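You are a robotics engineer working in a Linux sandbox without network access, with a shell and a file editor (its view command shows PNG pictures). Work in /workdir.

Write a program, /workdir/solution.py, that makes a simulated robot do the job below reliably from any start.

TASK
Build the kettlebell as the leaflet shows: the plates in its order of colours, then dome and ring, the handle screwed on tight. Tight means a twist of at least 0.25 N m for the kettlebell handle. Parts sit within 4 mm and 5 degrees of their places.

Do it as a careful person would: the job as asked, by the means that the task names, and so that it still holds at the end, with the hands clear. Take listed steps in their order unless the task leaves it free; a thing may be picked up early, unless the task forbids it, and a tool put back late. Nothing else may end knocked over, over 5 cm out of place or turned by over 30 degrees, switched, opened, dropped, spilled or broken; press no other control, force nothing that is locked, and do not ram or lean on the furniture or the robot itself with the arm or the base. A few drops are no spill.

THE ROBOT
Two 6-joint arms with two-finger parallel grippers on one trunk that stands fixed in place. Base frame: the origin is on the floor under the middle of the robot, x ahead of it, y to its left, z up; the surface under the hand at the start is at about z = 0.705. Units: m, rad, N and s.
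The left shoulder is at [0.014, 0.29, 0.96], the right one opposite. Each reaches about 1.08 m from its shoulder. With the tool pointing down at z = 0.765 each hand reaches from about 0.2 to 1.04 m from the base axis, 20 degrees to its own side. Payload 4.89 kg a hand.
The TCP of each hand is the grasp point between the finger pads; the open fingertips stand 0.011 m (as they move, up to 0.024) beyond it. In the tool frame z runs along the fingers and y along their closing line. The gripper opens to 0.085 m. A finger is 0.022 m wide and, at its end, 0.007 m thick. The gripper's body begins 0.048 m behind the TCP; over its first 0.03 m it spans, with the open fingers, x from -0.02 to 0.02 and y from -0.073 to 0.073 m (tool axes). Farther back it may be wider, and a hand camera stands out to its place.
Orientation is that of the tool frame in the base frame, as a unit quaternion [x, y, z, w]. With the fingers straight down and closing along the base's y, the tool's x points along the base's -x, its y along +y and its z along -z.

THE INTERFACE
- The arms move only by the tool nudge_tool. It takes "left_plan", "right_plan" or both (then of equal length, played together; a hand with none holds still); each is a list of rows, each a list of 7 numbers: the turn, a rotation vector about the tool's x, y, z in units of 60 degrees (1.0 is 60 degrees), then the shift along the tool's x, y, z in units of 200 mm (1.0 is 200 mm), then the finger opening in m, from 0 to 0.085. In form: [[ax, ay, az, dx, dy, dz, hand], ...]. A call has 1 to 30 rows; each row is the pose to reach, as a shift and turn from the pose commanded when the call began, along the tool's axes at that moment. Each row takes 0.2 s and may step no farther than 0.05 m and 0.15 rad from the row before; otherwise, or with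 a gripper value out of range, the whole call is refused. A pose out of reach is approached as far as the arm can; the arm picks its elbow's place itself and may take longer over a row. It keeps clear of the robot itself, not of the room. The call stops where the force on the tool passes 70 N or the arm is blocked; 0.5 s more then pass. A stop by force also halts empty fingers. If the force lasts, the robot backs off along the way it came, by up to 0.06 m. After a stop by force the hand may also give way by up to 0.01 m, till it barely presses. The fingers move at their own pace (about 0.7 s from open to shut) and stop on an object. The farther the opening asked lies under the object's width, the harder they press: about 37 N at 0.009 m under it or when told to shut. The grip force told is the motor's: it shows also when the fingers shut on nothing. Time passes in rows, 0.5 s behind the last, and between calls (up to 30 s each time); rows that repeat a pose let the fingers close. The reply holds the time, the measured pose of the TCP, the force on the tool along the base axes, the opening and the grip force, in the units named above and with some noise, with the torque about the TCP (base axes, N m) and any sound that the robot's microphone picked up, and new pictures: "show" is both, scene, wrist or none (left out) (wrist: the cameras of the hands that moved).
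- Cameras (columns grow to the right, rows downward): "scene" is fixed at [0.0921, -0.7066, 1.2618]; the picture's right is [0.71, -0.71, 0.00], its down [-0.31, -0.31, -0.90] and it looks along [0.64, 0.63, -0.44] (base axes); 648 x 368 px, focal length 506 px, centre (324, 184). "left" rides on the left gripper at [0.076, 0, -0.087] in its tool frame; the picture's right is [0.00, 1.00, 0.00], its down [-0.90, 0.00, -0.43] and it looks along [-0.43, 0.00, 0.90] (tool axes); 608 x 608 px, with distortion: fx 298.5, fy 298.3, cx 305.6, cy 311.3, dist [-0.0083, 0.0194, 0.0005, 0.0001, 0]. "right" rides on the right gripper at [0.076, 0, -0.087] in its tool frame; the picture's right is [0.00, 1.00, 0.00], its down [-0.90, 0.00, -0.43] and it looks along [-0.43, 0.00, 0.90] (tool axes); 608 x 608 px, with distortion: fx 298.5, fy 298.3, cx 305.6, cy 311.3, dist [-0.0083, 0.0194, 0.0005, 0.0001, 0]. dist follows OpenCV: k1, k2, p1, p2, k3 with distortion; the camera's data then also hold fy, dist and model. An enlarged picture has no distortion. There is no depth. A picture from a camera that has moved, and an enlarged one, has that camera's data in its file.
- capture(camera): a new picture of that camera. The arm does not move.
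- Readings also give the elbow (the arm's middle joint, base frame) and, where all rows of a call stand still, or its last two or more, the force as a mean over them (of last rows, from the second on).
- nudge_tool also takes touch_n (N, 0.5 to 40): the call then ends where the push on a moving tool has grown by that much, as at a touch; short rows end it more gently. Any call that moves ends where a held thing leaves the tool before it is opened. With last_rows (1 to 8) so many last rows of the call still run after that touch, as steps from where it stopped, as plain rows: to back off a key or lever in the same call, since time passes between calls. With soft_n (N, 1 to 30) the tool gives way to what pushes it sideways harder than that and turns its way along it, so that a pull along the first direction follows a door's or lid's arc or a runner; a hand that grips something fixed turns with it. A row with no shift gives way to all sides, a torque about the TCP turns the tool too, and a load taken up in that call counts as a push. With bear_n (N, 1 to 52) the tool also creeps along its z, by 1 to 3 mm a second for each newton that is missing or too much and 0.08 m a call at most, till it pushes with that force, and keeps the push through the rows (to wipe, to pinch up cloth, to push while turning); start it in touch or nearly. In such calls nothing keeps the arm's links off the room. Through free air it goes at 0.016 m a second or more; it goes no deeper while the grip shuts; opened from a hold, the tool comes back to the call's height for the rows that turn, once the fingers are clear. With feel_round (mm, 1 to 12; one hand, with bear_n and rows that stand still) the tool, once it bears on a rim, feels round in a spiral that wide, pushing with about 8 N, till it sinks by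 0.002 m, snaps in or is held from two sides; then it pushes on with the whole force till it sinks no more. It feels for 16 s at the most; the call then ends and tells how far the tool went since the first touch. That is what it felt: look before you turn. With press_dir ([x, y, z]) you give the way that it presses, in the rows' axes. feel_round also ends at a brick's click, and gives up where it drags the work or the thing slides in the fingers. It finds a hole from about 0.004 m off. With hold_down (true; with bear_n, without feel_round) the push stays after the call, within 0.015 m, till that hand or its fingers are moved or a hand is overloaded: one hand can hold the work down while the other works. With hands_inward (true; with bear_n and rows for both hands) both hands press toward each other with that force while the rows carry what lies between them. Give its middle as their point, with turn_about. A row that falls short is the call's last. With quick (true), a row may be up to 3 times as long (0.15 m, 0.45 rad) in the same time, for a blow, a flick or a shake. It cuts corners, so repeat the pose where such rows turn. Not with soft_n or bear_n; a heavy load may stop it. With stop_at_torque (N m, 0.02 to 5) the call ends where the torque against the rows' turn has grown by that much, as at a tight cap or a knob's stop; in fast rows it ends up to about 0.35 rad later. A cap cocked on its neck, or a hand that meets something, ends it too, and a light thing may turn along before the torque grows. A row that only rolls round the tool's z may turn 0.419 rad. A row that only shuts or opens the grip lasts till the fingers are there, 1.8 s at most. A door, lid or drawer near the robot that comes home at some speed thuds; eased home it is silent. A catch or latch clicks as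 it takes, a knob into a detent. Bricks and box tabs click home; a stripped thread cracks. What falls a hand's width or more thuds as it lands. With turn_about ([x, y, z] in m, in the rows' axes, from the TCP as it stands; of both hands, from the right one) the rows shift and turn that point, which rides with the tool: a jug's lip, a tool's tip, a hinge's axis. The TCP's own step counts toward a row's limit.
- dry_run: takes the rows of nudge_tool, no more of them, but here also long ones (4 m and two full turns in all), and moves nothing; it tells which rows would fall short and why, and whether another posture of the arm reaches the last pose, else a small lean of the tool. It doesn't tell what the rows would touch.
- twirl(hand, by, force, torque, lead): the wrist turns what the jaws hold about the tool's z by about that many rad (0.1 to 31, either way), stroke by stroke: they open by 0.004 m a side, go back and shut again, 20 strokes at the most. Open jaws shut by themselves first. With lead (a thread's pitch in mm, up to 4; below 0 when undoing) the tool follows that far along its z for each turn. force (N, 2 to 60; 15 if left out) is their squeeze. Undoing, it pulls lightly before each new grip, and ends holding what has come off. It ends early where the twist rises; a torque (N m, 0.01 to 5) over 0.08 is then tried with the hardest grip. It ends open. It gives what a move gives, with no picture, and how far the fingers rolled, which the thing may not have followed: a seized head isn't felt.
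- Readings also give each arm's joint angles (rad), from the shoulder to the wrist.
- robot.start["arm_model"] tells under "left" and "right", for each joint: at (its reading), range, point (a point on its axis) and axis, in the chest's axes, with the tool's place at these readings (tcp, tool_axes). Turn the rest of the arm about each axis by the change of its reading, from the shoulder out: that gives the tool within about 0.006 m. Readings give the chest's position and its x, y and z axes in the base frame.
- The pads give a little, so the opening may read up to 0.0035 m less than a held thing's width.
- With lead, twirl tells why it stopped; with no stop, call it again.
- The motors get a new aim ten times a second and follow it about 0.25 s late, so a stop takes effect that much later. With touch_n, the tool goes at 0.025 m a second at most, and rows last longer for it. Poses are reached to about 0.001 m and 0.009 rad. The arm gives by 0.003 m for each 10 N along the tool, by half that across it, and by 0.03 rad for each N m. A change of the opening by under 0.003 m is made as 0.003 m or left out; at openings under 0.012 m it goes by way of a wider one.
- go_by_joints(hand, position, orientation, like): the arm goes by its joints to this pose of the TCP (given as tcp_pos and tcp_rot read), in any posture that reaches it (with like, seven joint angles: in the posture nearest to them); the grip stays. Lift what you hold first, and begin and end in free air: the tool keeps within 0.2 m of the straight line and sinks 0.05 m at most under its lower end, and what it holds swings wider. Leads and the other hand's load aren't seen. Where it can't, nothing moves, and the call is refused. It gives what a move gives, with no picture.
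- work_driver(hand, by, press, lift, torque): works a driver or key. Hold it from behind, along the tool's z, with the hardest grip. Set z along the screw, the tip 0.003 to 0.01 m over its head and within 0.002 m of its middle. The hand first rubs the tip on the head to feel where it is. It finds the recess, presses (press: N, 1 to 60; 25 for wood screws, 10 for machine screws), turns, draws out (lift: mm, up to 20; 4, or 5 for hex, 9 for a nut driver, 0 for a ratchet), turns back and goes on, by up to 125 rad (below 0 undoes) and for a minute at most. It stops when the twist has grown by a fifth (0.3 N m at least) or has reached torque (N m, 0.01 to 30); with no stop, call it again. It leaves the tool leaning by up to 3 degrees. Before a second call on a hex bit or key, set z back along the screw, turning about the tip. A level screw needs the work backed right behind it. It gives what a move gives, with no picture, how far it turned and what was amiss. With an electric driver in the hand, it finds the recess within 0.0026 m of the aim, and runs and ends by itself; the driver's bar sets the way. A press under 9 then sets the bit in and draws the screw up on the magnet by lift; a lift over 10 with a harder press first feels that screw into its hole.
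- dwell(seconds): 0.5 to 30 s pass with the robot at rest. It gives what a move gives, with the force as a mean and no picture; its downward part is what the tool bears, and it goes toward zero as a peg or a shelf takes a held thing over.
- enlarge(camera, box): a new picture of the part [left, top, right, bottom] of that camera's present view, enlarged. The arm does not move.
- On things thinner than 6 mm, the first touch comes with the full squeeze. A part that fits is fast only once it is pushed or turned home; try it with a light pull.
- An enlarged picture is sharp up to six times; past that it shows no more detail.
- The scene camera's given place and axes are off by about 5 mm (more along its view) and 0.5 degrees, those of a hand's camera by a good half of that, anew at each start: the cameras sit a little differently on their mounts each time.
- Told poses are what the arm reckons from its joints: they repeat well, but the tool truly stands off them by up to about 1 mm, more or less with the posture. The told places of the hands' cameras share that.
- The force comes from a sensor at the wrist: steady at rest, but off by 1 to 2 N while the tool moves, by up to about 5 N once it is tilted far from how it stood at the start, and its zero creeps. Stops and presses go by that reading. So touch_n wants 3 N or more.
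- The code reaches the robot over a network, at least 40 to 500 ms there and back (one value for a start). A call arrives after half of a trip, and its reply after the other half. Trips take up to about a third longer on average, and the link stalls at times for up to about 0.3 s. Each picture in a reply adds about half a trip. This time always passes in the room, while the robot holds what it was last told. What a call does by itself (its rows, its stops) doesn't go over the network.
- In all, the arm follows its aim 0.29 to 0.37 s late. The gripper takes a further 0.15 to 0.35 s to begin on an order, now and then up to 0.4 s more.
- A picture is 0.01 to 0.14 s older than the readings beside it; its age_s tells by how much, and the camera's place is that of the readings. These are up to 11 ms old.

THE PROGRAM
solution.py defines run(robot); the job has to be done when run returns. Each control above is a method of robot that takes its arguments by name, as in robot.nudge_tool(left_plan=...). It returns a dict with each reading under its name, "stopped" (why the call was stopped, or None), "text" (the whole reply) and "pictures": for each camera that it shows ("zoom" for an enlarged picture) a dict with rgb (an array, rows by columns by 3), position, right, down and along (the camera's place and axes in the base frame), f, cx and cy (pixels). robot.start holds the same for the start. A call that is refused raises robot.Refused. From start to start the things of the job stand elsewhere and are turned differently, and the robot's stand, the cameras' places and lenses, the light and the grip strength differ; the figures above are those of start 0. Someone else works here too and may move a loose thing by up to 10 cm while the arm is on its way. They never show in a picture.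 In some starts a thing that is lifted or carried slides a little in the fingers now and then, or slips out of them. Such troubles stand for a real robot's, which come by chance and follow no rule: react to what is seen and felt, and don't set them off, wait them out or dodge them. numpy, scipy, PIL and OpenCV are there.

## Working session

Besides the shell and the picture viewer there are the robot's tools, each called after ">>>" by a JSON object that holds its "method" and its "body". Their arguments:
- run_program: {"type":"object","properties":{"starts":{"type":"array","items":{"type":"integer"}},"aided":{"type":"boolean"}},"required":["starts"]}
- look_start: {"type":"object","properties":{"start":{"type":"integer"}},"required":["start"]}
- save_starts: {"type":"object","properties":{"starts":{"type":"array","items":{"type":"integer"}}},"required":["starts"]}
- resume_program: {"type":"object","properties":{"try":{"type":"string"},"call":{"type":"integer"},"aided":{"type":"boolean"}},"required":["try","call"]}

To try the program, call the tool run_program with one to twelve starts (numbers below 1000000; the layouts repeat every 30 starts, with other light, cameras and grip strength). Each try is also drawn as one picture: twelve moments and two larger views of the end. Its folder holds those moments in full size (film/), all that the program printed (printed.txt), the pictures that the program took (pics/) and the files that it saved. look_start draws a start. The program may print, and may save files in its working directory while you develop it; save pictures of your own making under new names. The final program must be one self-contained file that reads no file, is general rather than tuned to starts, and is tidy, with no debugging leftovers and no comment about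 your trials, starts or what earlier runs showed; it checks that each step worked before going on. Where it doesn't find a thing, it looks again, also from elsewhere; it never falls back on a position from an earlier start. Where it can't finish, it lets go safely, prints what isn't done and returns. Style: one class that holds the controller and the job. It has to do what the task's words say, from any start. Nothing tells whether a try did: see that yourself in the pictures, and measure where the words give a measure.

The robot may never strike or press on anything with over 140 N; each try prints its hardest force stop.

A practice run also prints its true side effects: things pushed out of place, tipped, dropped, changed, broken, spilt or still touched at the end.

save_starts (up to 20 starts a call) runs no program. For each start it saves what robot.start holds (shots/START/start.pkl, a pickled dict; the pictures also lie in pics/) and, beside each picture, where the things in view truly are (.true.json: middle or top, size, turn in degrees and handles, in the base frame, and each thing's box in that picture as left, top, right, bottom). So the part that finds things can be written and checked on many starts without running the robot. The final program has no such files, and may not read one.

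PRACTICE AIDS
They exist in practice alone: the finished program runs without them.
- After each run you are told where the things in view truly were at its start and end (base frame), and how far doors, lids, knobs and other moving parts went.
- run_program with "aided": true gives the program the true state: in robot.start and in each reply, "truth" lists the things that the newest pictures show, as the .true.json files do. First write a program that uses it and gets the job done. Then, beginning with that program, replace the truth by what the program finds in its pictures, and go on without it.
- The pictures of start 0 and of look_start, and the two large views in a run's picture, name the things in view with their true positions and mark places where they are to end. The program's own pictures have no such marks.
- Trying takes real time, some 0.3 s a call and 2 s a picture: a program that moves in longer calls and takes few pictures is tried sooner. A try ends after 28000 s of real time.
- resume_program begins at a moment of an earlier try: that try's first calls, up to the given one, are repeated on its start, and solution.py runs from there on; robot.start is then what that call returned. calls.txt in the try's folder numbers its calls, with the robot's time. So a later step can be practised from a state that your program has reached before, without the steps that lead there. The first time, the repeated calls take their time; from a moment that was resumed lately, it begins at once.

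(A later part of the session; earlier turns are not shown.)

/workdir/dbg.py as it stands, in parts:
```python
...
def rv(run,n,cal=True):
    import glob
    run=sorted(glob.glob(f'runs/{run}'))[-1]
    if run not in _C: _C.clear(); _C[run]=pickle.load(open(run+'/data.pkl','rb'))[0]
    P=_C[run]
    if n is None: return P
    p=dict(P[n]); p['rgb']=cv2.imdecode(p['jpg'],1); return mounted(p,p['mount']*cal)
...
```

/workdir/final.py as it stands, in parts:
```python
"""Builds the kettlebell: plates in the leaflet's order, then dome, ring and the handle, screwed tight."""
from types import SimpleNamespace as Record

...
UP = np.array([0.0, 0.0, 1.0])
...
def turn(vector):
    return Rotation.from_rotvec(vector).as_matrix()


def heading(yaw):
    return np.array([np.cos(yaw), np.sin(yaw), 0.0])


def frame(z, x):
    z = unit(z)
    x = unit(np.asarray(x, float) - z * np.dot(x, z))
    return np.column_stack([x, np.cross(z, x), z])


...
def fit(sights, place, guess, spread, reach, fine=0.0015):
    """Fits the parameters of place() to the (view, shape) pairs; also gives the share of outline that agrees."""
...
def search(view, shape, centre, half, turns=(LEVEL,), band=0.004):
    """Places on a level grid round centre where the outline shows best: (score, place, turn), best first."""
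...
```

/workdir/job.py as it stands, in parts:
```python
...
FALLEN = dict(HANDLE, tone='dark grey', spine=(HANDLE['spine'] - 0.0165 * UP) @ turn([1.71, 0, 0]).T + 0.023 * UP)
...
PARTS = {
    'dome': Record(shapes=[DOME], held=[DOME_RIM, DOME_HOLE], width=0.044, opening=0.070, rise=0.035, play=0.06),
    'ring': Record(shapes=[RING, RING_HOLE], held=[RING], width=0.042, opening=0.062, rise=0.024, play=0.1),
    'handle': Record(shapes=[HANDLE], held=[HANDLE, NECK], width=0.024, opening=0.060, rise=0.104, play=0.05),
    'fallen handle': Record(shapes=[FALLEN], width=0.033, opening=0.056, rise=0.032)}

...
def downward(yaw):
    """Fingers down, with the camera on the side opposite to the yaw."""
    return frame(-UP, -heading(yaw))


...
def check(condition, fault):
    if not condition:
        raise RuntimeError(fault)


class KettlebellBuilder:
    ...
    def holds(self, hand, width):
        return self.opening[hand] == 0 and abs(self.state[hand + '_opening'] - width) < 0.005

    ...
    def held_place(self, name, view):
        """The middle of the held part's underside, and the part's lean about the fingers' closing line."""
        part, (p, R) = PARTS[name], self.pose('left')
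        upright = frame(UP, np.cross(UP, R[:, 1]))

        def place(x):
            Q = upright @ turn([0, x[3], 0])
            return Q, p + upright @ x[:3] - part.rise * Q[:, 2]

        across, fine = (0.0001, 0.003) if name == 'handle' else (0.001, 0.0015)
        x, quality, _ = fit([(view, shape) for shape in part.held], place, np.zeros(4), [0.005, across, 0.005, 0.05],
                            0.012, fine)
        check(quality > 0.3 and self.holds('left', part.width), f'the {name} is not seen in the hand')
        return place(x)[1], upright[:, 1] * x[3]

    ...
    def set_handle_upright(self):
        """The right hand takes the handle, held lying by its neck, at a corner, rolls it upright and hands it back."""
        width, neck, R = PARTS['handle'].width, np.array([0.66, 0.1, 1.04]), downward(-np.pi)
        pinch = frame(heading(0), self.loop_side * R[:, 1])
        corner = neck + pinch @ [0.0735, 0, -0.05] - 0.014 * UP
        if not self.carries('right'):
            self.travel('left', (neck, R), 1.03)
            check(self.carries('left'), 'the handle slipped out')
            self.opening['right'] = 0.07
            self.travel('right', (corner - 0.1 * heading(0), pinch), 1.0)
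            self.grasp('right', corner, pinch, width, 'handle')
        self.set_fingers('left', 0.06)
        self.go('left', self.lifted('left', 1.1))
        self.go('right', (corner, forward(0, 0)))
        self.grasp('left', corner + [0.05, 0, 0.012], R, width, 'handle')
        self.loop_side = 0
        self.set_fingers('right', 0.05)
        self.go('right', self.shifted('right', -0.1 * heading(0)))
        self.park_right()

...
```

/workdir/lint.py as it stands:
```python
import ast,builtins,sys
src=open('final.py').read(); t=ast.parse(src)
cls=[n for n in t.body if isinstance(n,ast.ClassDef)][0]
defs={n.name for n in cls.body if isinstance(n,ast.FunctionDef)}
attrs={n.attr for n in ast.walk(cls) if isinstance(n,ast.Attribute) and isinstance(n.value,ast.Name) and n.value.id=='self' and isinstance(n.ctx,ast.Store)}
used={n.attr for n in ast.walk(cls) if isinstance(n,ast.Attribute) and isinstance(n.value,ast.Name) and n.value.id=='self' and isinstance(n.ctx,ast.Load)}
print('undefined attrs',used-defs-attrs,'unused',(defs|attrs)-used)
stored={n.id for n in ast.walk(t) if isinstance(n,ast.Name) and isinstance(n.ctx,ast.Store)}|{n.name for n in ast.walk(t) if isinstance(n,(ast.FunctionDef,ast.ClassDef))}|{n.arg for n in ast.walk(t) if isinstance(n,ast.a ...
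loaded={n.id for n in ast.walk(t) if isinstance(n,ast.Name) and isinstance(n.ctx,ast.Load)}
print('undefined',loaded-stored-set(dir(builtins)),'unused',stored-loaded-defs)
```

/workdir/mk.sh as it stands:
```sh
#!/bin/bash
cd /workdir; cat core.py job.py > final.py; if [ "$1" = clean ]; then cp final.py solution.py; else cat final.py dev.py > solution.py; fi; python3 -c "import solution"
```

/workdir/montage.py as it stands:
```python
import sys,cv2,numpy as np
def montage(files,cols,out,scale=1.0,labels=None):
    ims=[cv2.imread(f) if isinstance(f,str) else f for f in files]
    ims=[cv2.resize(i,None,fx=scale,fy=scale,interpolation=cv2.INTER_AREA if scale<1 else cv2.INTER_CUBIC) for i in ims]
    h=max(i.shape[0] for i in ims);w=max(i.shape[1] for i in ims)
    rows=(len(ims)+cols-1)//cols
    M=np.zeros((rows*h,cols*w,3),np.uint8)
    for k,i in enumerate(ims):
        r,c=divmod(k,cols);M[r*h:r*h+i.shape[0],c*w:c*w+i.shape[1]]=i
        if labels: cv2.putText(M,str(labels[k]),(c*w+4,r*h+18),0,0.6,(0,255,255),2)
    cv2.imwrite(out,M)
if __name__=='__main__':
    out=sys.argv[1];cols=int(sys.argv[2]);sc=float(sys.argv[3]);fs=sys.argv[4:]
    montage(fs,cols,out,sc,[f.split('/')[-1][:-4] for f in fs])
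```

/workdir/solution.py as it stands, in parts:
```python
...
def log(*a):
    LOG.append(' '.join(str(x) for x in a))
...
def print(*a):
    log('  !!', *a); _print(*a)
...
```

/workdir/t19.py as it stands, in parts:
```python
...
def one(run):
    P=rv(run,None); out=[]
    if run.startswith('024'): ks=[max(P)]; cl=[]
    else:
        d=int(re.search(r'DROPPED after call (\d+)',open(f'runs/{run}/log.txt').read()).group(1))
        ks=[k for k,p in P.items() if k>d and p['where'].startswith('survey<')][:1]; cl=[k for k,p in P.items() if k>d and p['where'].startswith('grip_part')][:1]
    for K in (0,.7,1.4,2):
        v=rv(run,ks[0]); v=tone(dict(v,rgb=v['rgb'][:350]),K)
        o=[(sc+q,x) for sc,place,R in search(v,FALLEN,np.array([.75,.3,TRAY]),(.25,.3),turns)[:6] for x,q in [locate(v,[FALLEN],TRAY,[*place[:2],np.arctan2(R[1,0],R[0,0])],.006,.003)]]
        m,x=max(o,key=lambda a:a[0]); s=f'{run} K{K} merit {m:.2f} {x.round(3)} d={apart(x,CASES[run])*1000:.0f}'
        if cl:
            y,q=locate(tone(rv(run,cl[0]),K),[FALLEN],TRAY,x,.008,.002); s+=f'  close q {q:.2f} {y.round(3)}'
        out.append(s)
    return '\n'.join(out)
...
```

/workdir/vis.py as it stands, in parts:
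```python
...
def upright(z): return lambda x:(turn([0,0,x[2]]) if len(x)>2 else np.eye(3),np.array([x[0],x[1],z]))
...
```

View /workdir/tmp/a.png

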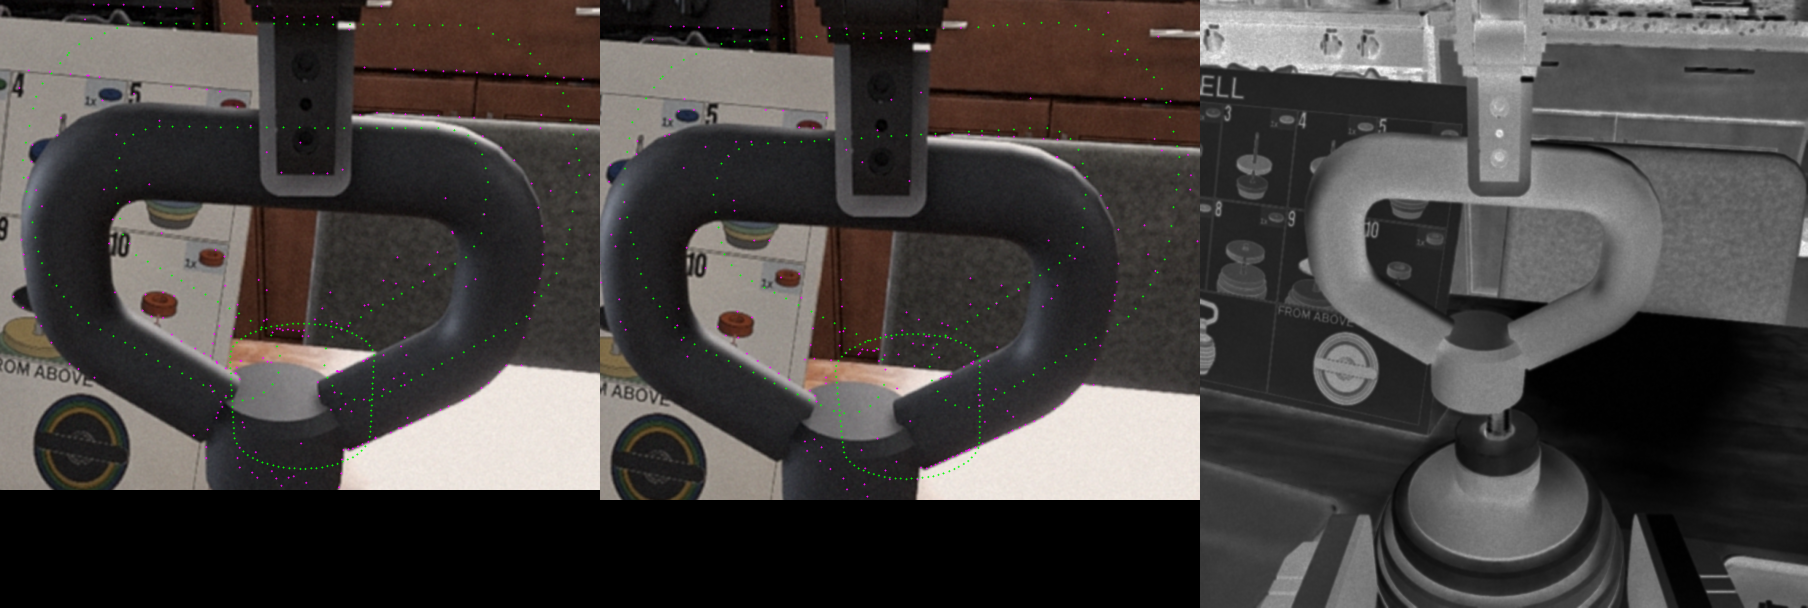

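```bash
cd /workdir && python3 - <<'E'
s=open('job.py').read()
old=s[s.index("        x, quality, _ = fit([(view, shape) for shape in part.held], place, np.zeros(4)"):s.index("        check(quality > 0.3 and self.holds('left', part.width), f'the {name} is not seen")]
new='''        fits = [fit([(view, shape) for shape in part.held], place, [slid, 0, sunk, 0], [0.005, across, 0.005, 0.05],
                    0.012, fine) for sunk in (0, -0.014) for slid in (0, -0.012, 0.012)]
        x, quality, _ = max(fits, key=lambda found: min(found[1], 0.45))
'''
s=s.replace(old,new).replace("'fallen handle': Record(shapes=[FALLEN], width=0.033","'fallen handle': Record(shapes=[FALLEN], width=0.035")
open('job.py','w').write(s)
E
./mk.sh; cat > t21.py <<'E'
import glob,re,time
from dbg import *
import final as F
def held(view,p,R,name):
    part=F.PARTS[name]; upright=frame(UP,np.cross(UP,R[:,1]))
    def place(x):
        Q=upright@turn([0,x[3],0]); return Q,p+upright@x[:3]-part.rise*Q[:,2]
    across,fine=(0.0001,0.003) if name=='handle' else (0.001,0.0015)
    return [fit([(view,s) for s in part.held],place,[a,0,b,0],[0.005,across,0.005,0.05],0.012,fine)[:2] for b in (0,-0.014) for a in (0,-0.012,0.012)]
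L=open('runs/033_start9/log.txt').read()
for n in (262,267,272):
    v=rv('033_start9',n)
    m=re.search(rf'#{n-1} .*? p \[(.*?)\]',L); p=np.array(m.group(1).split(),float)
    t=time.time()
    for x,q in held(v,p,F.downward(np.pi/2+0.2),'handle'): print(n,x,round(q,2))
    print(time.time()-t)
E
python3 t21.py; cat exp_resume.py >> solution.py
```

```text
262 [-0.0053 -0.      0.0034 -0.0013] 0.23
262 [-0.0188 -0.      0.0038  0.0092] 0.23
262 [ 0.0237 -0.     -0.0045  0.2266] 0.23
262 [-0.0039  0.0001 -0.0201  0.0534] 0.45
262 [-0.004   0.0001 -0.02    0.0523] 0.45
262 [-0.0051  0.     -0.0169 -0.0338] 0.38
1.0267813205718994
267 [ 0.0014 -0.      0.0035  0.0235] 0.19
267 [-0.0177  0.      0.0043  0.0312] 0.22
267 [ 0.0214 -0.     -0.0033  0.2043] 0.23
267 [-0.0041  0.0001 -0.02    0.0497] 0.49
267 [-0.0041  0.0001 -0.02    0.0493] 0.48
267 [-0.0051 -0.     -0.015  -0.1542] 0.23
0.6201324462890625
272 [ 0.0026 -0.      0.0038  0.0041] 0.22
272 [-0.0182  0.      0.0039  0.0309] 0.22
272 [ 0.0209 -0.     -0.0027  0.2041] 0.23
272 [-0.004   0.0001 -0.0202  0.0523] 0.49
272 [-0.004   0.0001 -0.0202  0.0516] 0.49
272 [-0.0029 -0.     -0.0171 -0.0612] 0.29
1.0274760723114014
```

```bash
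cd /workdir && sed -i 's/corner + \[0.05, 0, 0.012\]/corner + [0.05, 0, 0.005]/' job.py && ./mk.sh && cat exp_resume.py >> solution.py
```

```text
(no output)
```

>>> {"method": "resume_program", "body": {"try": "027_start9", "call": 223, "aided": true}}

```text
start 9: the program ran to its end; ended at 778 s after 91 calls; force stops 0; side effects: kb handle on the floor; picture: runs/034_start9/film.png
truly, at the start (base frame, m): kettlebell foot middle [0.794, 0.017, 0.802], turned -97.0 degrees; weight plate middle [0.802, -0.158, 0.778], turned -90.0 degrees; weight plate middle [0.802, -0.197, 0.764], turned -90.0 degrees; weight plate middle [0.802, -0.236, 0.781], turned -90.0 degrees; weight plate middle [0.802, -0.275, 0.772], turned -90.0 degrees; weight plate middle [0.802, -0.314, 0.764], turned -90.0 degrees; weight plate middle [0.802, -0.353, 0.778], turned -90.0 degrees; weight plate middle [0.802, -0.392, 0.772], turned -90.0 degrees; kettlebell dome middle [0.8, 0.405, 0.724], turned -100.0 degrees; lock ring middle [0.746, 0.267, 0.715], turned -100.0 degrees; kettlebell handle middle [0.845, 0.28, 0.767], turned -100.0 degrees; plate tray middle [0.802, -0.275, 0.725], turned -90.0 degrees; handle tray middle [0.812, 0.326, 0.716], turned -100.0 degrees
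truly, at the end (base frame, m): kettlebell foot middle [0.794, 0.017, 0.802], turned -97.0 degrees; weight plate middle [0.795, 0.017, 0.799], turned -87.0 degrees; weight plate middle [0.793, 0.018, 0.831], turned -86.0 degrees; weight plate middle [0.794, 0.017, 0.783], turned -83.0 degrees; weight plate middle [0.793, 0.017, 0.815], turned -82.0 degrees; weight plate middle [0.794, 0.017, 0.735], turned -86.0 degrees; weight plate middle [0.794, 0.017, 0.767], turned -90.0 degrees; weight plate middle [0.794, 0.018, 0.751], turned -84.0 degrees; kettlebell dome middle [0.794, 0.017, 0.854], turned 9.0 degrees; lock ring middle [0.795, 0.016, 0.875], turned -35.0 degrees; kettlebell handle middle [0.216, 0.523, 0.018], turned -132.0 degrees; plate tray middle [0.802, -0.275, 0.725], turned -90.0 degrees
Trouble with setting on the handle: the handle is not seen in the hand.
Trouble with screwing the handle tight: the fingers did not get the handle.
Trouble with screwing the handle tight: the foot was not found.
Trouble with screwing the handle tight: the foot was not found.
Trouble with screwing the handle tight: the foot was not found.
Trouble with screwing the handle tight: the foot was not found.
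Trouble with screwing the handle tight: the foot was not found.
Not done: screwing the handle tight and all the steps after it.
```

>>> {"method": "resume_program", "body": {"try": "027_start10", "call": 225, "aided": true}}

```text
start 10: the program ran to its end; ended at 812 s after 97 calls; force stops 0; side effects: none; picture: runs/035_start10/film.png
truly, at the start (base frame, m): kettlebell foot middle [0.701, -0.098, 0.802], turned -109.0 degrees; weight plate middle [0.67, -0.259, 0.778], turned -86.0 degrees; weight plate middle [0.673, -0.297, 0.764], turned -86.0 degrees; weight plate middle [0.676, -0.336, 0.781], turned -86.0 degrees; weight plate middle [0.679, -0.375, 0.772], turned -86.0 degrees; weight plate middle [0.682, -0.414, 0.764], turned -86.0 degrees; weight plate middle [0.685, -0.453, 0.778], turned -86.0 degrees; weight plate middle [0.688, -0.492, 0.772], turned -86.0 degrees; kettlebell dome middle [0.705, 0.255, 0.724], turned -96.0 degrees; lock ring middle [0.659, 0.114, 0.715], turned -96.0 degrees; kettlebell handle middle [0.756, 0.133, 0.767], turned -96.0 degrees; handle tray middle [0.721, 0.177, 0.716], turned -96.0 degrees; plate tray middle [0.679, -0.375, 0.725], turned -86.0 degrees
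truly, at the end (base frame, m): kettlebell foot middle [0.7, -0.098, 0.802], turned -110.0 degrees; weight plate middle [0.701, -0.098, 0.799], turned -80.0 degrees; weight plate middle [0.699, -0.099, 0.831], turned -80.0 degrees; weight plate middle [0.701, -0.099, 0.783], turned -81.0 degrees; weight plate middle [0.701, -0.097, 0.751], turned -83.0 degrees; weight plate middle [0.7, -0.098, 0.735], turned -78.0 degrees; weight plate middle [0.699, -0.099, 0.767], turned -81.0 degrees; weight plate middle [0.699, -0.098, 0.815], turned -80.0 degrees; kettlebell dome middle [0.701, -0.098, 0.854], turned 13.0 degrees; lock ring middle [0.699, -0.098, 0.875], turned -27.0 degrees; kettlebell handle middle [0.7, -0.098, 0.94], turned 78.0 degrees; plate tray middle [0.679, -0.376, 0.725], turned -86.0 degrees
The kettlebell is built; its handle took a twist of 0.51 N m.
```

>>> {"method": "resume_program", "body": {"try": "026_start14", "call": 236, "aided": true}}

```text
start 14: the program ran to its end; ended at 719 s after 71 calls; force stops 0; side effects: none; picture: runs/036_start14/film.png
truly, at the start (base frame, m): kettlebell foot middle [0.712, -0.055, 0.802], turned -88.0 degrees; weight plate middle [0.702, -0.208, 0.778], turned -90.0 degrees; weight plate middle [0.702, -0.247, 0.764], turned -90.0 degrees; weight plate middle [0.702, -0.286, 0.781], turned -90.0 degrees; weight plate middle [0.702, -0.325, 0.772], turned -90.0 degrees; weight plate middle [0.702, -0.364, 0.764], turned -90.0 degrees; weight plate middle [0.702, -0.403, 0.778], turned -90.0 degrees; weight plate middle [0.702, -0.442, 0.772], turned -90.0 degrees; kettlebell dome middle [0.709, 0.295, 0.724], turned -99.0 degrees; lock ring middle [0.658, 0.156, 0.715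], turned -99.0 degrees; kettlebell handle middle [0.756, 0.172, 0.767], turned -99.0 degrees; plate tray middle [0.702, -0.325, 0.725], turned -90.0 degrees; coffee mill crank middle [0.84, -0.737, 0.903], turned to 0.0 degrees (shut 0.0, open 360.0); handle tray middle [0.723, 0.217, 0.716], turned -99.0 degrees; coffee mill middle [0.84, -0.67, 0.788], turned -90.0 degrees; coffee mill drawer middle [0.818, -0.67, 0.737], slid to 0.0 (shut 0.0, open 0.075)
truly, at the end (base frame, m): kettlebell foot middle [0.712, -0.055, 0.802], turned -88.0 degrees; weight plate middle [0.712, -0.055, 0.799], turned -88.0 degrees; weight plate middle [0.711, -0.055, 0.831], turned -78.0 degrees; weight plate middle [0.712, -0.055, 0.783], turned -101.0 degrees; weight plate middle [0.713, -0.055, 0.815], turned -78.0 degrees; weight plate middle [0.711, -0.055, 0.735], turned -76.0 degrees; weight plate middle [0.712, -0.056, 0.767], turned -87.0 degrees; weight plate middle [0.711, -0.056, 0.751], turned -80.0 degrees; kettlebell dome middle [0.712, -0.055, 0.854], turned 11.0 degrees; lock ring middle [0.712, -0.054, 0.875], turned -3.0 degrees; kettlebell handle middle [0.632, 0.047, 0.728], turned 49.0 degrees; plate tray middle [0.702, -0.325, 0.725], turned -90.0 degrees; handle tray middle [0.721, 0.219, 0.716], turned -99.0 degrees
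truly, parts that move: coffee mill crank turns from 0 (shut) to 360 (open) degrees: 0 at the start, 0 to 0 on the way, 0 at the end; coffee mill drawer slides from 0 (shut) to 75 (open) mm: 0 at the start, 0 to 0 on the way, 0 at the end
Trouble with setting on the handle: the handle is not seen in the hand.
Trouble with setting on the handle: the handle is not seen in the hand.
Trouble with setting on the handle: the handle is not seen in the hand.
Trouble with setting on the handle: the handle is not seen in the hand.
Trouble with setting on the handle: the handle is not seen in the hand.
Trouble with setting on the handle: the handle is not seen in the hand.
Not done: setting on the handle and all the steps after it.
```

```bash
cd /workdir; for r in 034_start9 036_start14; do grep -v "fit spot\|search\|fit locate\|survey\|top_seen\|tip_seen\|find_stack" runs/$r/log.txt | cut -c1-190 | head -62; echo; done
```

```text
==== DROPPED after call 223 (np.float64(0.0), '/workdir/runs/027_start9', 223)
#224 [491] l back_off p [0.7893 0.3168 1.0177] F [ 1.  -0.7 -1.2] M [ 0.13  0.29 -0.1 ] op 0.0699 q6 -1.651 >> left hand out of reach, approached as far as the arm can: row 12 (row 12: joint
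==== add_handle() after call 224; rod [0.7928 0.015  0.    ] mounts [-2.7 -1.2 -1.  -3.2 -2.3 -2.9] [ 1.2 -0.8 -0.3  1.6  1.1  0.3]
#225 [493] r travel<park_right<take_part<add_handle p [ 0.4997 -0.2998  1.0001] F [-0.4  0.8 -3.4] M [ 0.01 -0.42 -0.19] op 0.0237 q6 -0.01 
#236 [548] l travel<view_rod<watch_rod<take_part<add_handle p [0.7916 0.0751 1.0317] F [ 0.6  0.1 -0.6] M [-0.02  0.08 -0.05] op 0.0699 q6 1.794 
#237 enlarge left view_rod<watch_rod<take_part<add_handle TRUTH tray[0.81, 0.327, 0.716] y-100 t0
#238 [556] l travel<grip_part<take_part<add_handle p [0.7107 0.3129 0.9598] F [ 0.3 -0.4 -0.4] M [ 0.08  0.04 -0.03] op 0.0559 q6 -1.815 
#239 [557] l grip_part<take_part<add_handle p [0.7096 0.3123 0.8805] F [ 0.5 -0.4  0.3] M [ 0.07  0.08 -0.01] op 0.0559 q6 -1.805 
#240 capture left grip_part<take_part<add_handle 
     fit grip_part dark grey [ 0.7165  0.3156 -1.7442  0.0037  0.0856  0.0194] q=0.75
#241 [564] l grasp<grip_part<take_part<add_handle p [0.7134 0.3148 0.7444] F [ 0.1 -0.1  0.4] M [0.04 0.01 0.01] op 0.0559 q6 -1.785 
#242 [566] l set_fingers<grasp<grip_part<take_part<add_handle p [0.7137 0.3152 0.7447] F [1.3 1.8 0.7] M [ 0.03 -0.17 -0.01] op 0.0348 q6 -1.787 
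#243 [568] l take_part<add_handle p [0.7141 0.3151 0.7838] F [ 0.1 -0.3 -5. ] M [ 0.01 -0.22 -0.03] op 0.0348 q6 -1.785 
#244 [570] l take_part<add_handle p [0.7143 0.315  0.95  ] F [ 0.2 -0.2 -5.1] M [-0.01 -0.21  0.  ] op 0.0348 q6 -1.785 
#245 [574] l travel<set_handle_upright<add_handle p [0.6605 0.0996 1.0407] F [ 0.6  0.1 -5.3] M [-0.22  0.1  -0.01] op 0.0348 q6 -2.852 
#246 [578] r travel<set_handle_upright<add_handle p [0.5099 0.174  1.0265] F [ 0.   1.4 -3.6] M [ 0.04 -0.44 -0.28] op 0.0705 q6 -1.564 
#247 [583] r grasp<set_handle_upright<add_handle p [0.6105 0.1731 1.0261] F [-0.8  1.6 -3.2] M [ 0.02 -0.36 -0.31] op 0.0705 q6 -1.564 
#248 [585] r set_fingers<grasp<set_handle_upright<add_handle p [0.6106 0.1733 1.0258] F [-0.7  2.5 -3.8] M [-0.03 -0.44 -0.32] op 0.0239 q6 -1.566 
#249 [587] l set_fingers<set_handle_upright<add_handle p [0.6609 0.0993 1.0407] F [ 0.6 -0.1  0. ] M [ 0.01  0.08 -0.03] op 0.0608 q6 -2.848 
#250 [588] l set_handle_upright<add_handle p [0.6606 0.1001 1.0999] F [ 0.8  0.1 -0.2] M [ 0.01  0.12 -0.01] op 0.0608 q6 -2.848 
#251 [593] r set_handle_upright<add_handle p [0.6104 0.1734 1.0268] F [-0.8  1.6 -4. ] M [ 0.02 -0.37 -0.33] op 0.0239 q6 -0.007 
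#252 [599] l grasp<set_handle_upright<add_handle p [0.6594 0.1734 1.0305] F [ 0.9 -0.5  0.2] M [ 0.07  0.12 -0.01] op 0.0608 q6 -2.96 
#253 [601] l set_fingers<grasp<set_handle_upright<add_handle p [0.6596 0.1737 1.0306] F [0.7 1.  0.3] M [0.06 0.08 0.  ] op 0.0239 q6 -2.96 
#254 [603] r set_fingers<set_handle_upright<add_handle p [0.6103 0.1735 1.0264] F [ 0.   1.  -3.6] M [ 0.05 -0.41 -0.22] op 0.0504 q6 -0.021 
#255 [605] r set_handle_upright<add_handle p [0.51   0.1734 1.0271] F [ 0.4  1.7 -3.6] M [ 0.06 -0.43 -0.32] op 0.0504 q6 -0.024 
#256 [608] r travel<park_right<set_handle_upright<add_handle p [ 0.5005 -0.2997  0.9991] F [-0.2  1.6 -4. ] M [ 0.01 -0.46 -0.29] op 0.0504 q6 -0.01 
#257 [616] l travel<add_handle p [0.7615 0.0524 1.0297] F [ 0.6 -0.3 -0.2] M [ 0.08  0.04 -0.03] op 0.0239 q6 0.918 
#258 [619] l travel<add_handle p [0.793  0.0144 1.0294] F [ 0.4 -0.4 -0.2] M [ 0.11  0.09 -0.03] op 0.0239 q6 2.115 
#259 [622] r travel<view_rod<watch_rod<add_handle p [ 0.6053 -0.0232  0.9875] F [-0.8  0.9 -2.9] M [ 0.09 -0.37 -0.18] op 0.0504 q6 0.075 
#260 enlarge right view_rod<watch_rod<add_handle TRUTH handle[0.797, 0.0, 0.962] y101 t30
#261 [624] l add_handle p [0.7922 0.0153 1.0276] F [0.1 0.  0.1] M [ 0.07  0.01 -0.02] op 0.0239 q6 2.114 
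#262 enlarge right view_rod<set_on_rod<add_handle TRUTH handle[0.796, 0.001, 0.96] y101 t30
     fit held_place dark [ 0.0078 -0.     -0.0028  0.184 ] q=0.28
     fit held_place dark [-0.0126 -0.      0.0017  0.104 ] q=0.27
     fit held_place dark [ 0.0152  0.     -0.004   0.2236] q=0.26
     fit held_place dark [ 0.0035 -0.     -0.0111 -0.0293] q=0.23
     fit held_place dark [-0.0239  0.     -0.0112 -0.0786] q=0.22
     fit held_place dark [ 0.0004 -0.     -0.0173 -0.169 ] q=0.24
  !! Trouble with setting on the handle: the handle is not seen in the hand.
#263 [626] l back_off p [0.7924 0.0153 1.0305] F [ 0.1 -0.8 -0.7] M [ 0.19  0.03 -0.03] op 0.0239 q6 2.121 
==== add_handle() after call 263; rod [0.7925 0.0147 0.    ] mounts [-2.7 -1.2 -1.  -3.2 -2.3 -2.9] [ 1.2 -0.8 -0.3  1.6  1.1  0.3]
#264 [627] l travel<add_handle p [0.7919 0.0144 1.0278] F [ 0.4 -0.3 -0.3] M [ 0.12  0.07 -0.01] op 0.0239 q6 2.115 
#265 enlarge right view_rod<watch_rod<add_handle TRUTH handle[0.796, 0.0, 0.96] y101 t30
#266 [629] l add_handle p [0.7935 0.0147 1.0281] F [-0.2  0.1  0. ] M [ 0.06 -0.01 -0.03] op 0.0239 q6 2.112 
#267 enlarge right view_rod<set_on_rod<add_handle TRUTH handle[0.797, 0.0, 0.961] y101 t31
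     fit held_place dark [ 0.0052 -0.     -0.0024  0.1562] q=0.24
     fit held_place dark [-0.0142 -0.      0.0013  0.0911] q=0.31
     fit held_place dark [ 0.0139  0.     -0.0043  0.2061] q=0.27
     fit held_place dark [ 0.0038 -0.     -0.011  -0.0273] q=0.23
     fit held_place dark [-0.025   0.     -0.0123 -0.0906] q=0.22
     fit held_place dark [ 0.0032 -0.     -0.0164 -0.1197] q=0.20
#268 [631] l set_on_rod<add_handle p [0.7947 0.0008 1.0153] F [ 1.5 -2.3  2.1] M [-0.01  0.05 -0.04] op 0.0239 q6 2.105 
#269 enlarge right view_rod<set_on_rod<add_handle TRUTH handle[0.799, -0.015, 0.949] y101 t29
     fit held_place dark [-0.001  -0.      0.0022 -0.0033] q=0.20
     fit held_place dark [-0.017   0.      0.0022 -0.0275] q=0.26
     fit held_place dark [ 0.0087  0.      0.0003 -0.0601] q=0.20
     fit held_place dark [-0.0019 -0.     -0.0231 -0.0543] q=0.32
     fit held_place dark [-0.0154 -0.     -0.0164  0.0111] q=0.19
     fit held_place dark [ 0.0044 -0.     -0.0119 -0.0612] q=0.23
#270 [634] l set_on_rod<add_handle p [0.7932 0.011  1.0314] F [ 0.1 -0.4 -5.2] M [ 0.12  0.04 -0.02] op 0.0239 q6 2.107 
#271 enlarge right view_rod<set_on_rod<add_handle TRUTH handle[0.797, -0.001, 0.964] y101 t26
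     fit held_place dark [-0.0021  0.      0.0006  0.034 ] q=0.22

==== DROPPED after call 236 (np.float64(0.00036055512754642083), '/workdir/runs/026_start14', 236)
#237 [540] l back_off p [0.7433 0.1104 1.0296] F [-0.7  0.2  0.3] M [-0.05 -0.08  0.  ] op 0.0601 q6 -1.475 
==== add_handle() after call 237; rod [ 0.7106 -0.0555  0.    ] mounts [-0.6 -0.7  3.5 -3.5 -0.5 -0.9] [ 2.7  0.2  4.   0.2  1.7 -0.3]
#238 [541] r travel<park_right<take_part<add_handle p [ 0.4999 -0.3003  0.9999] F [ 0.1  3.  -3.7] M [-0.14 -0.44 -0.39] op 0.0238 q6 -0.016 
#249 [595] l travel<view_rod<watch_rod<take_part<add_handle p [0.7107 0.006  1.0315] F [-0.1  1.1 -0.4] M [-0.18  0.01  0.01] op 0.0601 q6 1.92 
#250 enlarge left view_rod<watch_rod<take_part<add_handle 
#251 [600] l travel<grip_part<take_part<add_handle p [0.632  0.1101 0.96  ] F [-0.6  0.6 -0.1] M [-0.08 -0.09  0.02] op 0.0561 q6 0.22 
#252 [601] l grip_part<take_part<add_handle p [0.6319 0.1101 0.8796] F [-0.6  0.3  1.1] M [-0.05 -0.07  0.01] op 0.0561 q6 0.213 
#253 capture left grip_part<take_part<add_handle 
     fit grip_part dark grey [ 0.6314  0.1127 -0.0642  0.0032  0.0918 -0.0143] q=0.79
#254 [608] l grasp<grip_part<take_part<add_handle p [0.6312 0.1098 0.7446] F [-1.4  0.3  1.1] M [-0.06 -0.18  0.  ] op 0.0561 q6 0.26 
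#255 [611] l set_fingers<grasp<grip_part<take_part<add_handle p [0.6311 0.1098 0.7447] F [-1.5  0.   1.5] M [ 0.03 -0.09 -0.03] op 0.0347 q6 0.264 
#256 [612] l take_part<add_handle p [0.6305 0.1097 0.7843] F [-0.7  0.5 -4.5] M [ 0.14 -0.09 -0.01] op 0.0347 q6 0.265 
#257 [614] l take_part<add_handle p [0.6309 0.1115 0.9498] F [-1.1  0.7 -5.5] M [ 0.14 -0.16 -0.04] op 0.0347 q6 0.26 
#258 [621] l travel<set_handle_upright<add_handle p [0.6606 0.0995 1.0402] F [-0.9  0.5 -4.6] M [-0.31 -0.11  0.  ] op 0.0347 q6 -2.845 
#259 [626] r travel<set_handle_upright<add_handle p [0.5122 0.1735 1.0266] F [ 0.3  2.4 -3.1] M [-0.06 -0.34 -0.31] op 0.0709 q6 -1.569 
#260 [631] r grasp<set_handle_upright<add_handle p [0.6107 0.1733 1.0261] F [-0.3  2.9 -3.1] M [-0.08 -0.33 -0.37] op 0.0709 q6 -1.573 
#261 [633] r set_fingers<grasp<set_handle_upright<add_handle p [0.6098 0.1738 1.0261] F [-0.8  3.7 -3. ] M [-0.06 -0.24 -0.38] op 0.0241 q6 -1.567 
#262 [635] l set_fingers<set_handle_upright<add_handle p [0.6609 0.0995 1.04  ] F [-0.6  0.8  0. ] M [-0.12 -0.07  0.  ] op 0.0597 q6 -2.843 
#263 [636] l set_handle_upright<add_handle p [0.6601 0.0998 1.1003] F [-0.1  0.3 -0.3] M [-0.03  0.   -0.02] op 0.0597 q6 -2.843 
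#264 [640] r set_handle_upright<add_handle p [0.6097 0.1733 1.0266] F [ 1.1  2.3 -3.5] M [-0.05 -0.3  -0.3 ] op 0.0241 q6 -0.016 
#265 [646] l grasp<set_handle_upright<add_handle p [0.6609 0.1738 1.0311] F [-0.8  0.1  0.6] M [-0.01 -0.1   0.01] op 0.0597 q6 -2.964 
#266 [648] l set_fingers<grasp<set_handle_upright<add_handle p [0.6609 0.1731 1.0312] F [-0.5 -2.3  0.8] M [-0.02 -0.02  0.07] op 0.0241 q6 -2.962 
#267 [651] r set_fingers<set_handle_upright<add_handle p [0.6102 0.1737 1.0265] F [ 0.9  2.2 -2.9] M [-0.05 -0.29 -0.29] op 0.0505 q6 -0.014 
#268 [652] r set_handle_upright<add_handle p [0.5099 0.1732 1.0265] F [ 1.3  2.8 -3.7] M [-0.05 -0.41 -0.37] op 0.0505 q6 -0.017 
#269 [656] r travel<park_right<set_handle_upright<add_handle p [ 0.4985 -0.2991  0.9987] F [ 0.4  3.7 -3.2] M [-0.15 -0.34 -0.49] op 0.0505 q6 -0.007 
#270 [664] l travel<add_handle p [ 0.6993 -0.0008  1.0303] F [-0.9  0.4 -0.2] M [-0.01 -0.17  0.  ] op 0.0241 q6 1.016 
#271 [667] l travel<add_handle p [ 0.7112 -0.0551  1.0302] F [0.  0.6 0.6] M [-0.01  0.05 -0.02] op 0.0241 q6 2.238 
#272 [670] r travel<view_rod<watch_rod<add_handle p [ 0.5246 -0.0935  0.9868] F [ 0.3  2.5 -3.6] M [-0.04 -0.39 -0.31] op 0.0505 q6 0.066 
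#273 enlarge right view_rod<watch_rod<add_handle TRUTH handle[0.716, -0.074, 0.963] y102 t37
#274 [671] l add_handle p [ 0.7109 -0.0556  1.0279] F [-0.5  0.5  0.5] M [-0.02 -0.02  0.  ] op 0.0241 q6 2.239 
#275 enlarge right view_rod<set_on_rod<add_handle TRUTH handle[0.715, -0.075, 0.961] y102 t36
     fit held_place dark [ 0.0085 -0.     -0.0045  0.0338] q=0.23
     fit held_place dark [-0.0182  0.     -0.0043 -0.0534] q=0.23
     fit held_place dark [ 0.008   0.     -0.0054  0.0179] q=0.24
     fit held_place dark [ 0.0081 -0.     -0.0056  0.0199] q=0.23
     fit held_place dark [-0.0148 -0.     -0.0231 -0.0294] q=0.20
     fit held_place dark [ 0.0075  0.     -0.006   0.0045] q=0.22
  !! Trouble with setting on the handle: the handle is not seen in the hand.
#276 [674] l back_off p [ 0.7111 -0.0556  1.0302] F [-0.5  0.8  0.4] M [-0.03 -0.05 -0.01] op 0.0241 q6 2.238 
==== add_handle() after call 276; rod [ 0.7113 -0.0551  0.    ] mounts [-0.6 -0.7  3.5 -3.5 -0.5 -0.9] [ 2.7  0.2  4.   0.2  1.7 -0.3]
#277 [675] l travel<add_handle p [ 0.7115 -0.0546  1.0283] F [-0.5  0.   0.8] M [ 0.07 -0.04 -0.01] op 0.0241 q6 2.225 
#278 enlarge right view_rod<watch_rod<add_handle TRUTH handle[0.715, -0.074, 0.961] y101 t37
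#279 [677] l add_handle p [ 0.7114 -0.0556  1.0277] F [-0.1  0.   0.5] M [0.07 0.02 0.01] op 0.0241 q6 2.238 
#280 enlarge right view_rod<set_on_rod<add_handle 
     fit held_place dark [ 0.004   0.     -0.0055 -0.0157] q=0.24
     fit held_place dark [-0.0185  0.     -0.0048 -0.0632] q=0.20
     fit held_place dark [ 0.008   0.     -0.0057  0.0163] q=0.23
     fit held_place dark [ 0.0076  0.     -0.0058  0.0101] q=0.23
     fit held_place dark [-0.0141 -0.     -0.0221 -0.039 ] q=0.19
     fit held_place dark [ 0.008  -0.     -0.0057  0.0185] q=0.22
  !! Trouble with setting on the handle: the handle is not seen in the hand.
#281 [679] l back_off p [ 0.7115 -0.0555  1.0302] F [-0.5  0.2 -0.3] M [ 0.06 -0.04  0.  ] op 0.0241 q6 2.236 
==== add_handle() after call 281; rod [ 0.7113 -0.0551  0.    ] mounts [-0.6 -0.7  3.5 -3.5 -0.5 -0.9] [ 2.7  0.2  4.   0.2  1.7 -0.3]
#282 [681] l travel<add_handle p [ 0.7113 -0.0555  1.0275] F [-0.2  0.  -0.1] M [ 0.08  0.   -0.01] op 0.0241 q6 2.238 
#283 enlarge right view_rod<watch_rod<add_handle TRUTH handle[0.716, -0.075, 0.96] y102 t36
#284 [682] l add_handle p [ 0.7118 -0.0545  1.028 ] F [-0.7 -0.3 -0.7] M [ 0.11 -0.06 -0.01] op 0.0241 q6 2.231 
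#285 enlarge right view_rod<set_on_rod<add_handle TRUTH handle[0.716, -0.074, 0.961] y101 t36
     fit held_place dark [ 0.0088  0.     -0.0046  0.0415] q=0.25
     fit held_place dark [-0.0165  0.     -0.0038 -0.0345] q=0.20
     fit held_place dark [ 0.0086  0.     -0.0048  0.0373] q=0.25
     fit held_place dark [ 0.008   0.     -0.005   0.0293] q=0.23
```

```bash
cd /workdir && cat > t21.py <<'E'
import glob,re,time,sys
from dbg import *
import final as F
from multiprocessing import Pool
SL=[[a,0,b,c] for a in (0,-0.012,0.012) for b in (0,-0.014) for c in (0,-0.2,0.2,-0.4,0.4,-0.6,0.6)]
def held(view,p,R,name):
    part=F.PARTS[name]; upright=frame(UP,np.cross(UP,R[:,1]))
    def place(x):
        Q=upright@turn([0,x[3],0]); return Q,p+upright@x[:3]-part.rise*Q[:,2]
    across,fine=(0.0001,0.003) if name=='handle' else (0.001,0.0015)
    return [fit([(view,s) for s in part.held],place,st,[0.005,across,0.005,0.05],0.012,fine)[:2] for st in SL]
def do(run):
    L=open(f'runs/{run}/log.txt').read(); out=[]
    for n in [int(k) for k in re.findall(r'#(\d+) enlarge right view_rod<set_on_rod<add_handle',L)][:2]:
        v=rv(run,n)
        m=re.findall(r'#\d+ \[\d+\] l .*? p \[(.*?)\]',L[:L.index(f'#{n} enlarge')])[-1]; p=np.array(m.split(),float)
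        r=held(v,p,F.downward(np.pi/2+0.2),'handle')
        b=max(r,key=lambda f:f[1]); far=[f[1] for f in r if abs(f[0][3]-b[0][3])>0.1 or np.linalg.norm(f[0][:3]-b[0][:3])>0.008]
        out.append(f"{run} {n} centre {r[0][0]} {r[0][1]:.2f} best {b[0]} {b[1]:.2f} n={len(r)-len(far)} other {max(far):.2f}")
    return out
runs=[d[5:] for d in sorted(glob.glob('runs/019_*')+glob.glob('runs/025_*')+glob.glob('runs/03[2-6]_*'))]
with Pool(4) as P:
    for o in P.map(do,runs): print(*o,sep='\n')
E
time python3 t21.py
```

```text
019_start133 220 centre [ 0.0001  0.0002 -0.0016  0.0118] 0.54 best [-0.0015  0.0002 -0.0013 -0.0077] 0.55 n=12 other 0.34
019_start19 253 centre [ 0.0017  0.0002 -0.0017  0.0091] 0.50 best [ 0.001   0.0002 -0.0017  0.0015] 0.54 n=10 other 0.34
019_start20 229 centre [-0.0001  0.0002 -0.0009 -0.0057] 0.73 best [ 0.0003  0.0002 -0.0011  0.0012] 0.75 n=11 other 0.34
019_start21 247 centre [-0.0005  0.0001 -0.0018 -0.0182] 0.48 best [ 0.0006  0.0001 -0.0021 -0.0055] 0.53 n=9 other 0.39
019_start268 237 centre [-0.001   0.0002 -0.0016 -0.0059] 0.60 best [-0.0008  0.0002 -0.0016 -0.0035] 0.61 n=10 other 0.43
019_start28 235 centre [-0.0015  0.0002 -0.0009  0.0031] 0.59 best [-0.0028  0.0002 -0.0006 -0.0135] 0.60 n=10 other 0.34
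019_start341 223 centre [ 0.0011  0.0002 -0.0004  0.0071] 0.73 best [ 0.0011  0.0002 -0.0004  0.0071] 0.73 n=11 other 0.34
019_start476 226 centre [ 0.      0.0001 -0.0032 -0.02  ] 0.58 best [ 0.0002  0.0001 -0.0032 -0.0174] 0.59 n=14 other 0.34

019_start659 235 centre [-0.0006  0.0002 -0.0032 -0.0118] 0.47 best [-0.0001  0.0001 -0.0034 -0.0057] 0.51 n=12 other 0.29
019_start724 238 centre [ 0.0012  0.0002 -0.0023  0.0105] 0.58 best [ 0.0009  0.0002 -0.0023  0.0069] 0.62 n=11 other 0.31
019_start895 264 centre [-0.0003  0.0002 -0.0014  0.0048] 0.74 best [-0.0002  0.0002 -0.0014  0.0064] 0.74 n=10 other 0.33
025_start1047 231 centre [ 0.0024  0.0001 -0.003   0.012 ] 0.44 best [-0.0001  0.0002 -0.0025 -0.0166] 0.48 n=12 other 0.32
025_start512 229 centre [-0.0004  0.0002 -0.0018 -0.0209] 0.68 best [-0.0001  0.0002 -0.0019 -0.014 ] 0.70 n=12 other 0.31
032_start5 274 centre [-0.0005  0.0002  0.0009  0.0207] 0.72 best [-0.0004  0.0002  0.0009  0.0222] 0.72 n=10 other 0.35
033_start9 262 centre [-0.0053 -0.      0.0034 -0.0013] 0.23 best [-0.0039  0.0001 -0.02    0.0527] 0.46 n=8 other 0.36
033_start9 267 centre [ 0.0014 -0.      0.0035  0.0235] 0.19 best [-0.0039  0.0001 -0.0201  0.0524] 0.49 n=6 other 0.35
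034_start9 262 centre [ 0.0072 -0.     -0.0025  0.1776] 0.26 best [-0.0078  0.0001 -0.0302 -0.5522] 0.49 n=5 other 0.36
034_start9 267 centre [ 0.005  -0.     -0.0023  0.1545] 0.25 best [-0.0069  0.0001 -0.03   -0.5437] 0.52 n=5 other 0.37
035_start10 265 centre [-0.      0.0002  0.0073  0.0023] 0.74 best [0.0001 0.0002 0.0073 0.0052] 0.74 n=8 other 0.34
036_start14 275 centre [ 0.0079 -0.     -0.0053  0.0191] 0.23 best [-0.0076  0.0001 -0.03   -0.6362] 0.77 n=6 other 0.27
036_start14 280 centre [ 0.0084  0.     -0.0052  0.0304] 0.23 best [-0.0077  0.0001 -0.0303 -0.6341] 0.76 n=5 other 0.28
real	0m54.476s
user	1m40.255s
sys	0m0.991s
```

```bash
cd /workdir && python3 - <<'E'
s=open('job.py').read()
a=s.index("        across, fine = (0.0001, 0.003) if name == 'handle' else (0.001, 0.0015)")
b=s.index("        check(quality > 0.3 and self.holds('left', part.width), f'the {name} is not seen")
s=s[:a]+'''        def fitted(start):
            across, fine = (0.0001, 0.003) if name == 'handle' else (0.001, 0.0015)
            return fit([(view, shape) for shape in part.held], place, start, [0.005, across, 0.005, 0.05], 0.012, fine)

        x, quality, _ = fitted(np.zeros(4))
        if quality < 0.45:
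            slides = product((0, -0.012, 0.012), (0,), (0, -0.014), np.linspace(-0.6, 0.6, 7))
            x, quality, _ = max(map(fitted, slides), key=lambda found: found[1])
'''+s[b:]
s=s.replace("corner = neck + pinch @ [0.0735, 0, -0.05] - 0.014 * UP","corner = neck + pinch @ [0.0815, 0, -0.032] - 0.014 * UP")
s=s.replace("corner + [0.05, 0, 0.005]","corner + 0.04 * heading(0)")
open('job.py','w').write(s)
c=open('core.py').read()
c=c.replace("from types import SimpleNamespace as Record","from itertools import product\nfrom types import SimpleNamespace as Record")
open('core.py','w').write(c)
E
./mk.sh && python3 lint.py; awk 'length>120' final.py; cat exp_resume.py >> solution.py
```

```text
undefined attrs set() unused {'run', '__init__'}
undefined set() unused {'_'}
```

>>> {"method": "resume_program", "body": {"try": "026_start14", "call": 236, "aided": true}}

```text
start 14: the program ran to its end; ended at 840 s after 91 calls; force stops 0; side effects: none; picture: runs/037_start14/film.png
truly, at the start (base frame, m): kettlebell foot middle [0.712, -0.055, 0.802], turned -88.0 degrees; weight plate middle [0.702, -0.208, 0.778], turned -90.0 degrees; weight plate middle [0.702, -0.247, 0.764], turned -90.0 degrees; weight plate middle [0.702, -0.286, 0.781], turned -90.0 degrees; weight plate middle [0.702, -0.325, 0.772], turned -90.0 degrees; weight plate middle [0.702, -0.364, 0.764], turned -90.0 degrees; weight plate middle [0.702, -0.403, 0.778], turned -90.0 degrees; weight plate middle [0.702, -0.442, 0.772], turned -90.0 degrees; kettlebell dome middle [0.709, 0.295, 0.724], turned -99.0 degrees; lock ring middle [0.658, 0.156, 0.715], turned -99.0 degrees; kettlebell handle middle [0.756, 0.172, 0.767], turned -99.0 degrees; plate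 tray middle [0.702, -0.325, 0.725], turned -90.0 degrees; coffee mill crank middle [0.84, -0.737, 0.903], turned to 0.0 degrees (shut 0.0, open 360.0); handle tray middle [0.723, 0.217, 0.716], turned -99.0 degrees; coffee mill middle [0.84, -0.67, 0.788], turned -90.0 degrees; coffee mill drawer middle [0.818, -0.67, 0.737], slid to 0.0 (shut 0.0, open 0.075)
truly, at the end (base frame, m): kettlebell foot middle [0.712, -0.055, 0.802], turned -88.0 degrees; weight plate middle [0.712, -0.055, 0.799], turned -89.0 degrees; weight plate middle [0.711, -0.055, 0.831], turned -78.0 degrees; weight plate middle [0.712, -0.055, 0.783], turned -101.0 degrees; weight plate middle [0.712, -0.055, 0.815], turned -78.0 degrees; weight plate middle [0.711, -0.055, 0.735], turned -76.0 degrees; weight plate middle [0.711, -0.056, 0.767], turned -87.0 degrees; weight plate middle [0.711, -0.056, 0.751], turned -80.0 degrees; kettlebell dome middle [0.712, -0.055, 0.854], turned 11.0 degrees; lock ring middle [0.712, -0.054, 0.875], turned -3.0 degrees; kettlebell handle middle [0.656, 0.11, 0.767], turned -4.0 degrees; plate tray middle [0.702, -0.325, 0.725], turned -90.0 degrees; handle tray middle [0.721, 0.22, 0.716], turned -99.0 degrees
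truly, parts that move: coffee mill crank turns from 0 (shut) to 360 (open) degrees: 0 at the start, 0 to 0 on the way, 0 at the end; coffee mill drawer slides from 0 (shut) to 75 (open) mm: 0 at the start, 0 to 0 on the way, 0 at the end
Trouble with setting on the handle: the hole did not meet the rod.
Trouble with setting on the handle: the hole did not meet the rod.
Trouble with setting on the handle: the hole did not meet the rod.
Trouble with setting on the handle: the hole did not meet the rod.
Trouble with setting on the handle: the handle is not seen in the hand.
Trouble with setting on the handle: the handle is not seen in the hand.
Not done: setting on the handle and all the steps after it.
```

>>> {"method": "resume_program", "body": {"try": "027_start9", "call": 223, "aided": true}}

```text
start 9: the program ran to its end; ended at 880 s after 119 calls; force stops 0; side effects: none; picture: runs/038_start9/film.png
truly, at the start (base frame, m): kettlebell foot middle [0.794, 0.017, 0.802], turned -97.0 degrees; weight plate middle [0.802, -0.158, 0.778], turned -90.0 degrees; weight plate middle [0.802, -0.197, 0.764], turned -90.0 degrees; weight plate middle [0.802, -0.236, 0.781], turned -90.0 degrees; weight plate middle [0.802, -0.275, 0.772], turned -90.0 degrees; weight plate middle [0.802, -0.314, 0.764], turned -90.0 degrees; weight plate middle [0.802, -0.353, 0.778], turned -90.0 degrees; weight plate middle [0.802, -0.392, 0.772], turned -90.0 degrees; kettlebell dome middle [0.8, 0.405, 0.724], turned -100.0 degrees; lock ring middle [0.746, 0.267, 0.715], turned -100.0 degrees; kettlebell handle middle [0.845, 0.28, 0.767], turned -100.0 degrees; plate tray middle [0.802, -0.275, 0.725], turned -90.0 degrees; handle tray middle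 [0.812, 0.326, 0.716], turned -100.0 degrees
truly, at the end (base frame, m): kettlebell foot middle [0.794, 0.016, 0.802], turned -98.0 degrees; weight plate middle [0.795, 0.017, 0.799], turned -88.0 degrees; weight plate middle [0.794, 0.017, 0.831], turned -86.0 degrees; weight plate middle [0.794, 0.017, 0.783], turned -84.0 degrees; weight plate middle [0.794, 0.017, 0.815], turned -83.0 degrees; weight plate middle [0.794, 0.016, 0.735], turned -87.0 degrees; weight plate middle [0.794, 0.017, 0.767], turned -91.0 degrees; weight plate middle [0.794, 0.017, 0.751], turned -85.0 degrees; kettlebell dome middle [0.795, 0.017, 0.854], turned 9.0 degrees; lock ring middle [0.795, 0.017, 0.875], turned -31.0 degrees; kettlebell handle middle [0.794, 0.016, 0.94], turned -159.0 degrees; plate tray middle [0.802, -0.275, 0.725], turned -90.0 degrees
Trouble with setting on the handle: the part jams on the rod.
The kettlebell is built; its handle took a twist of 0.53 N m.
```

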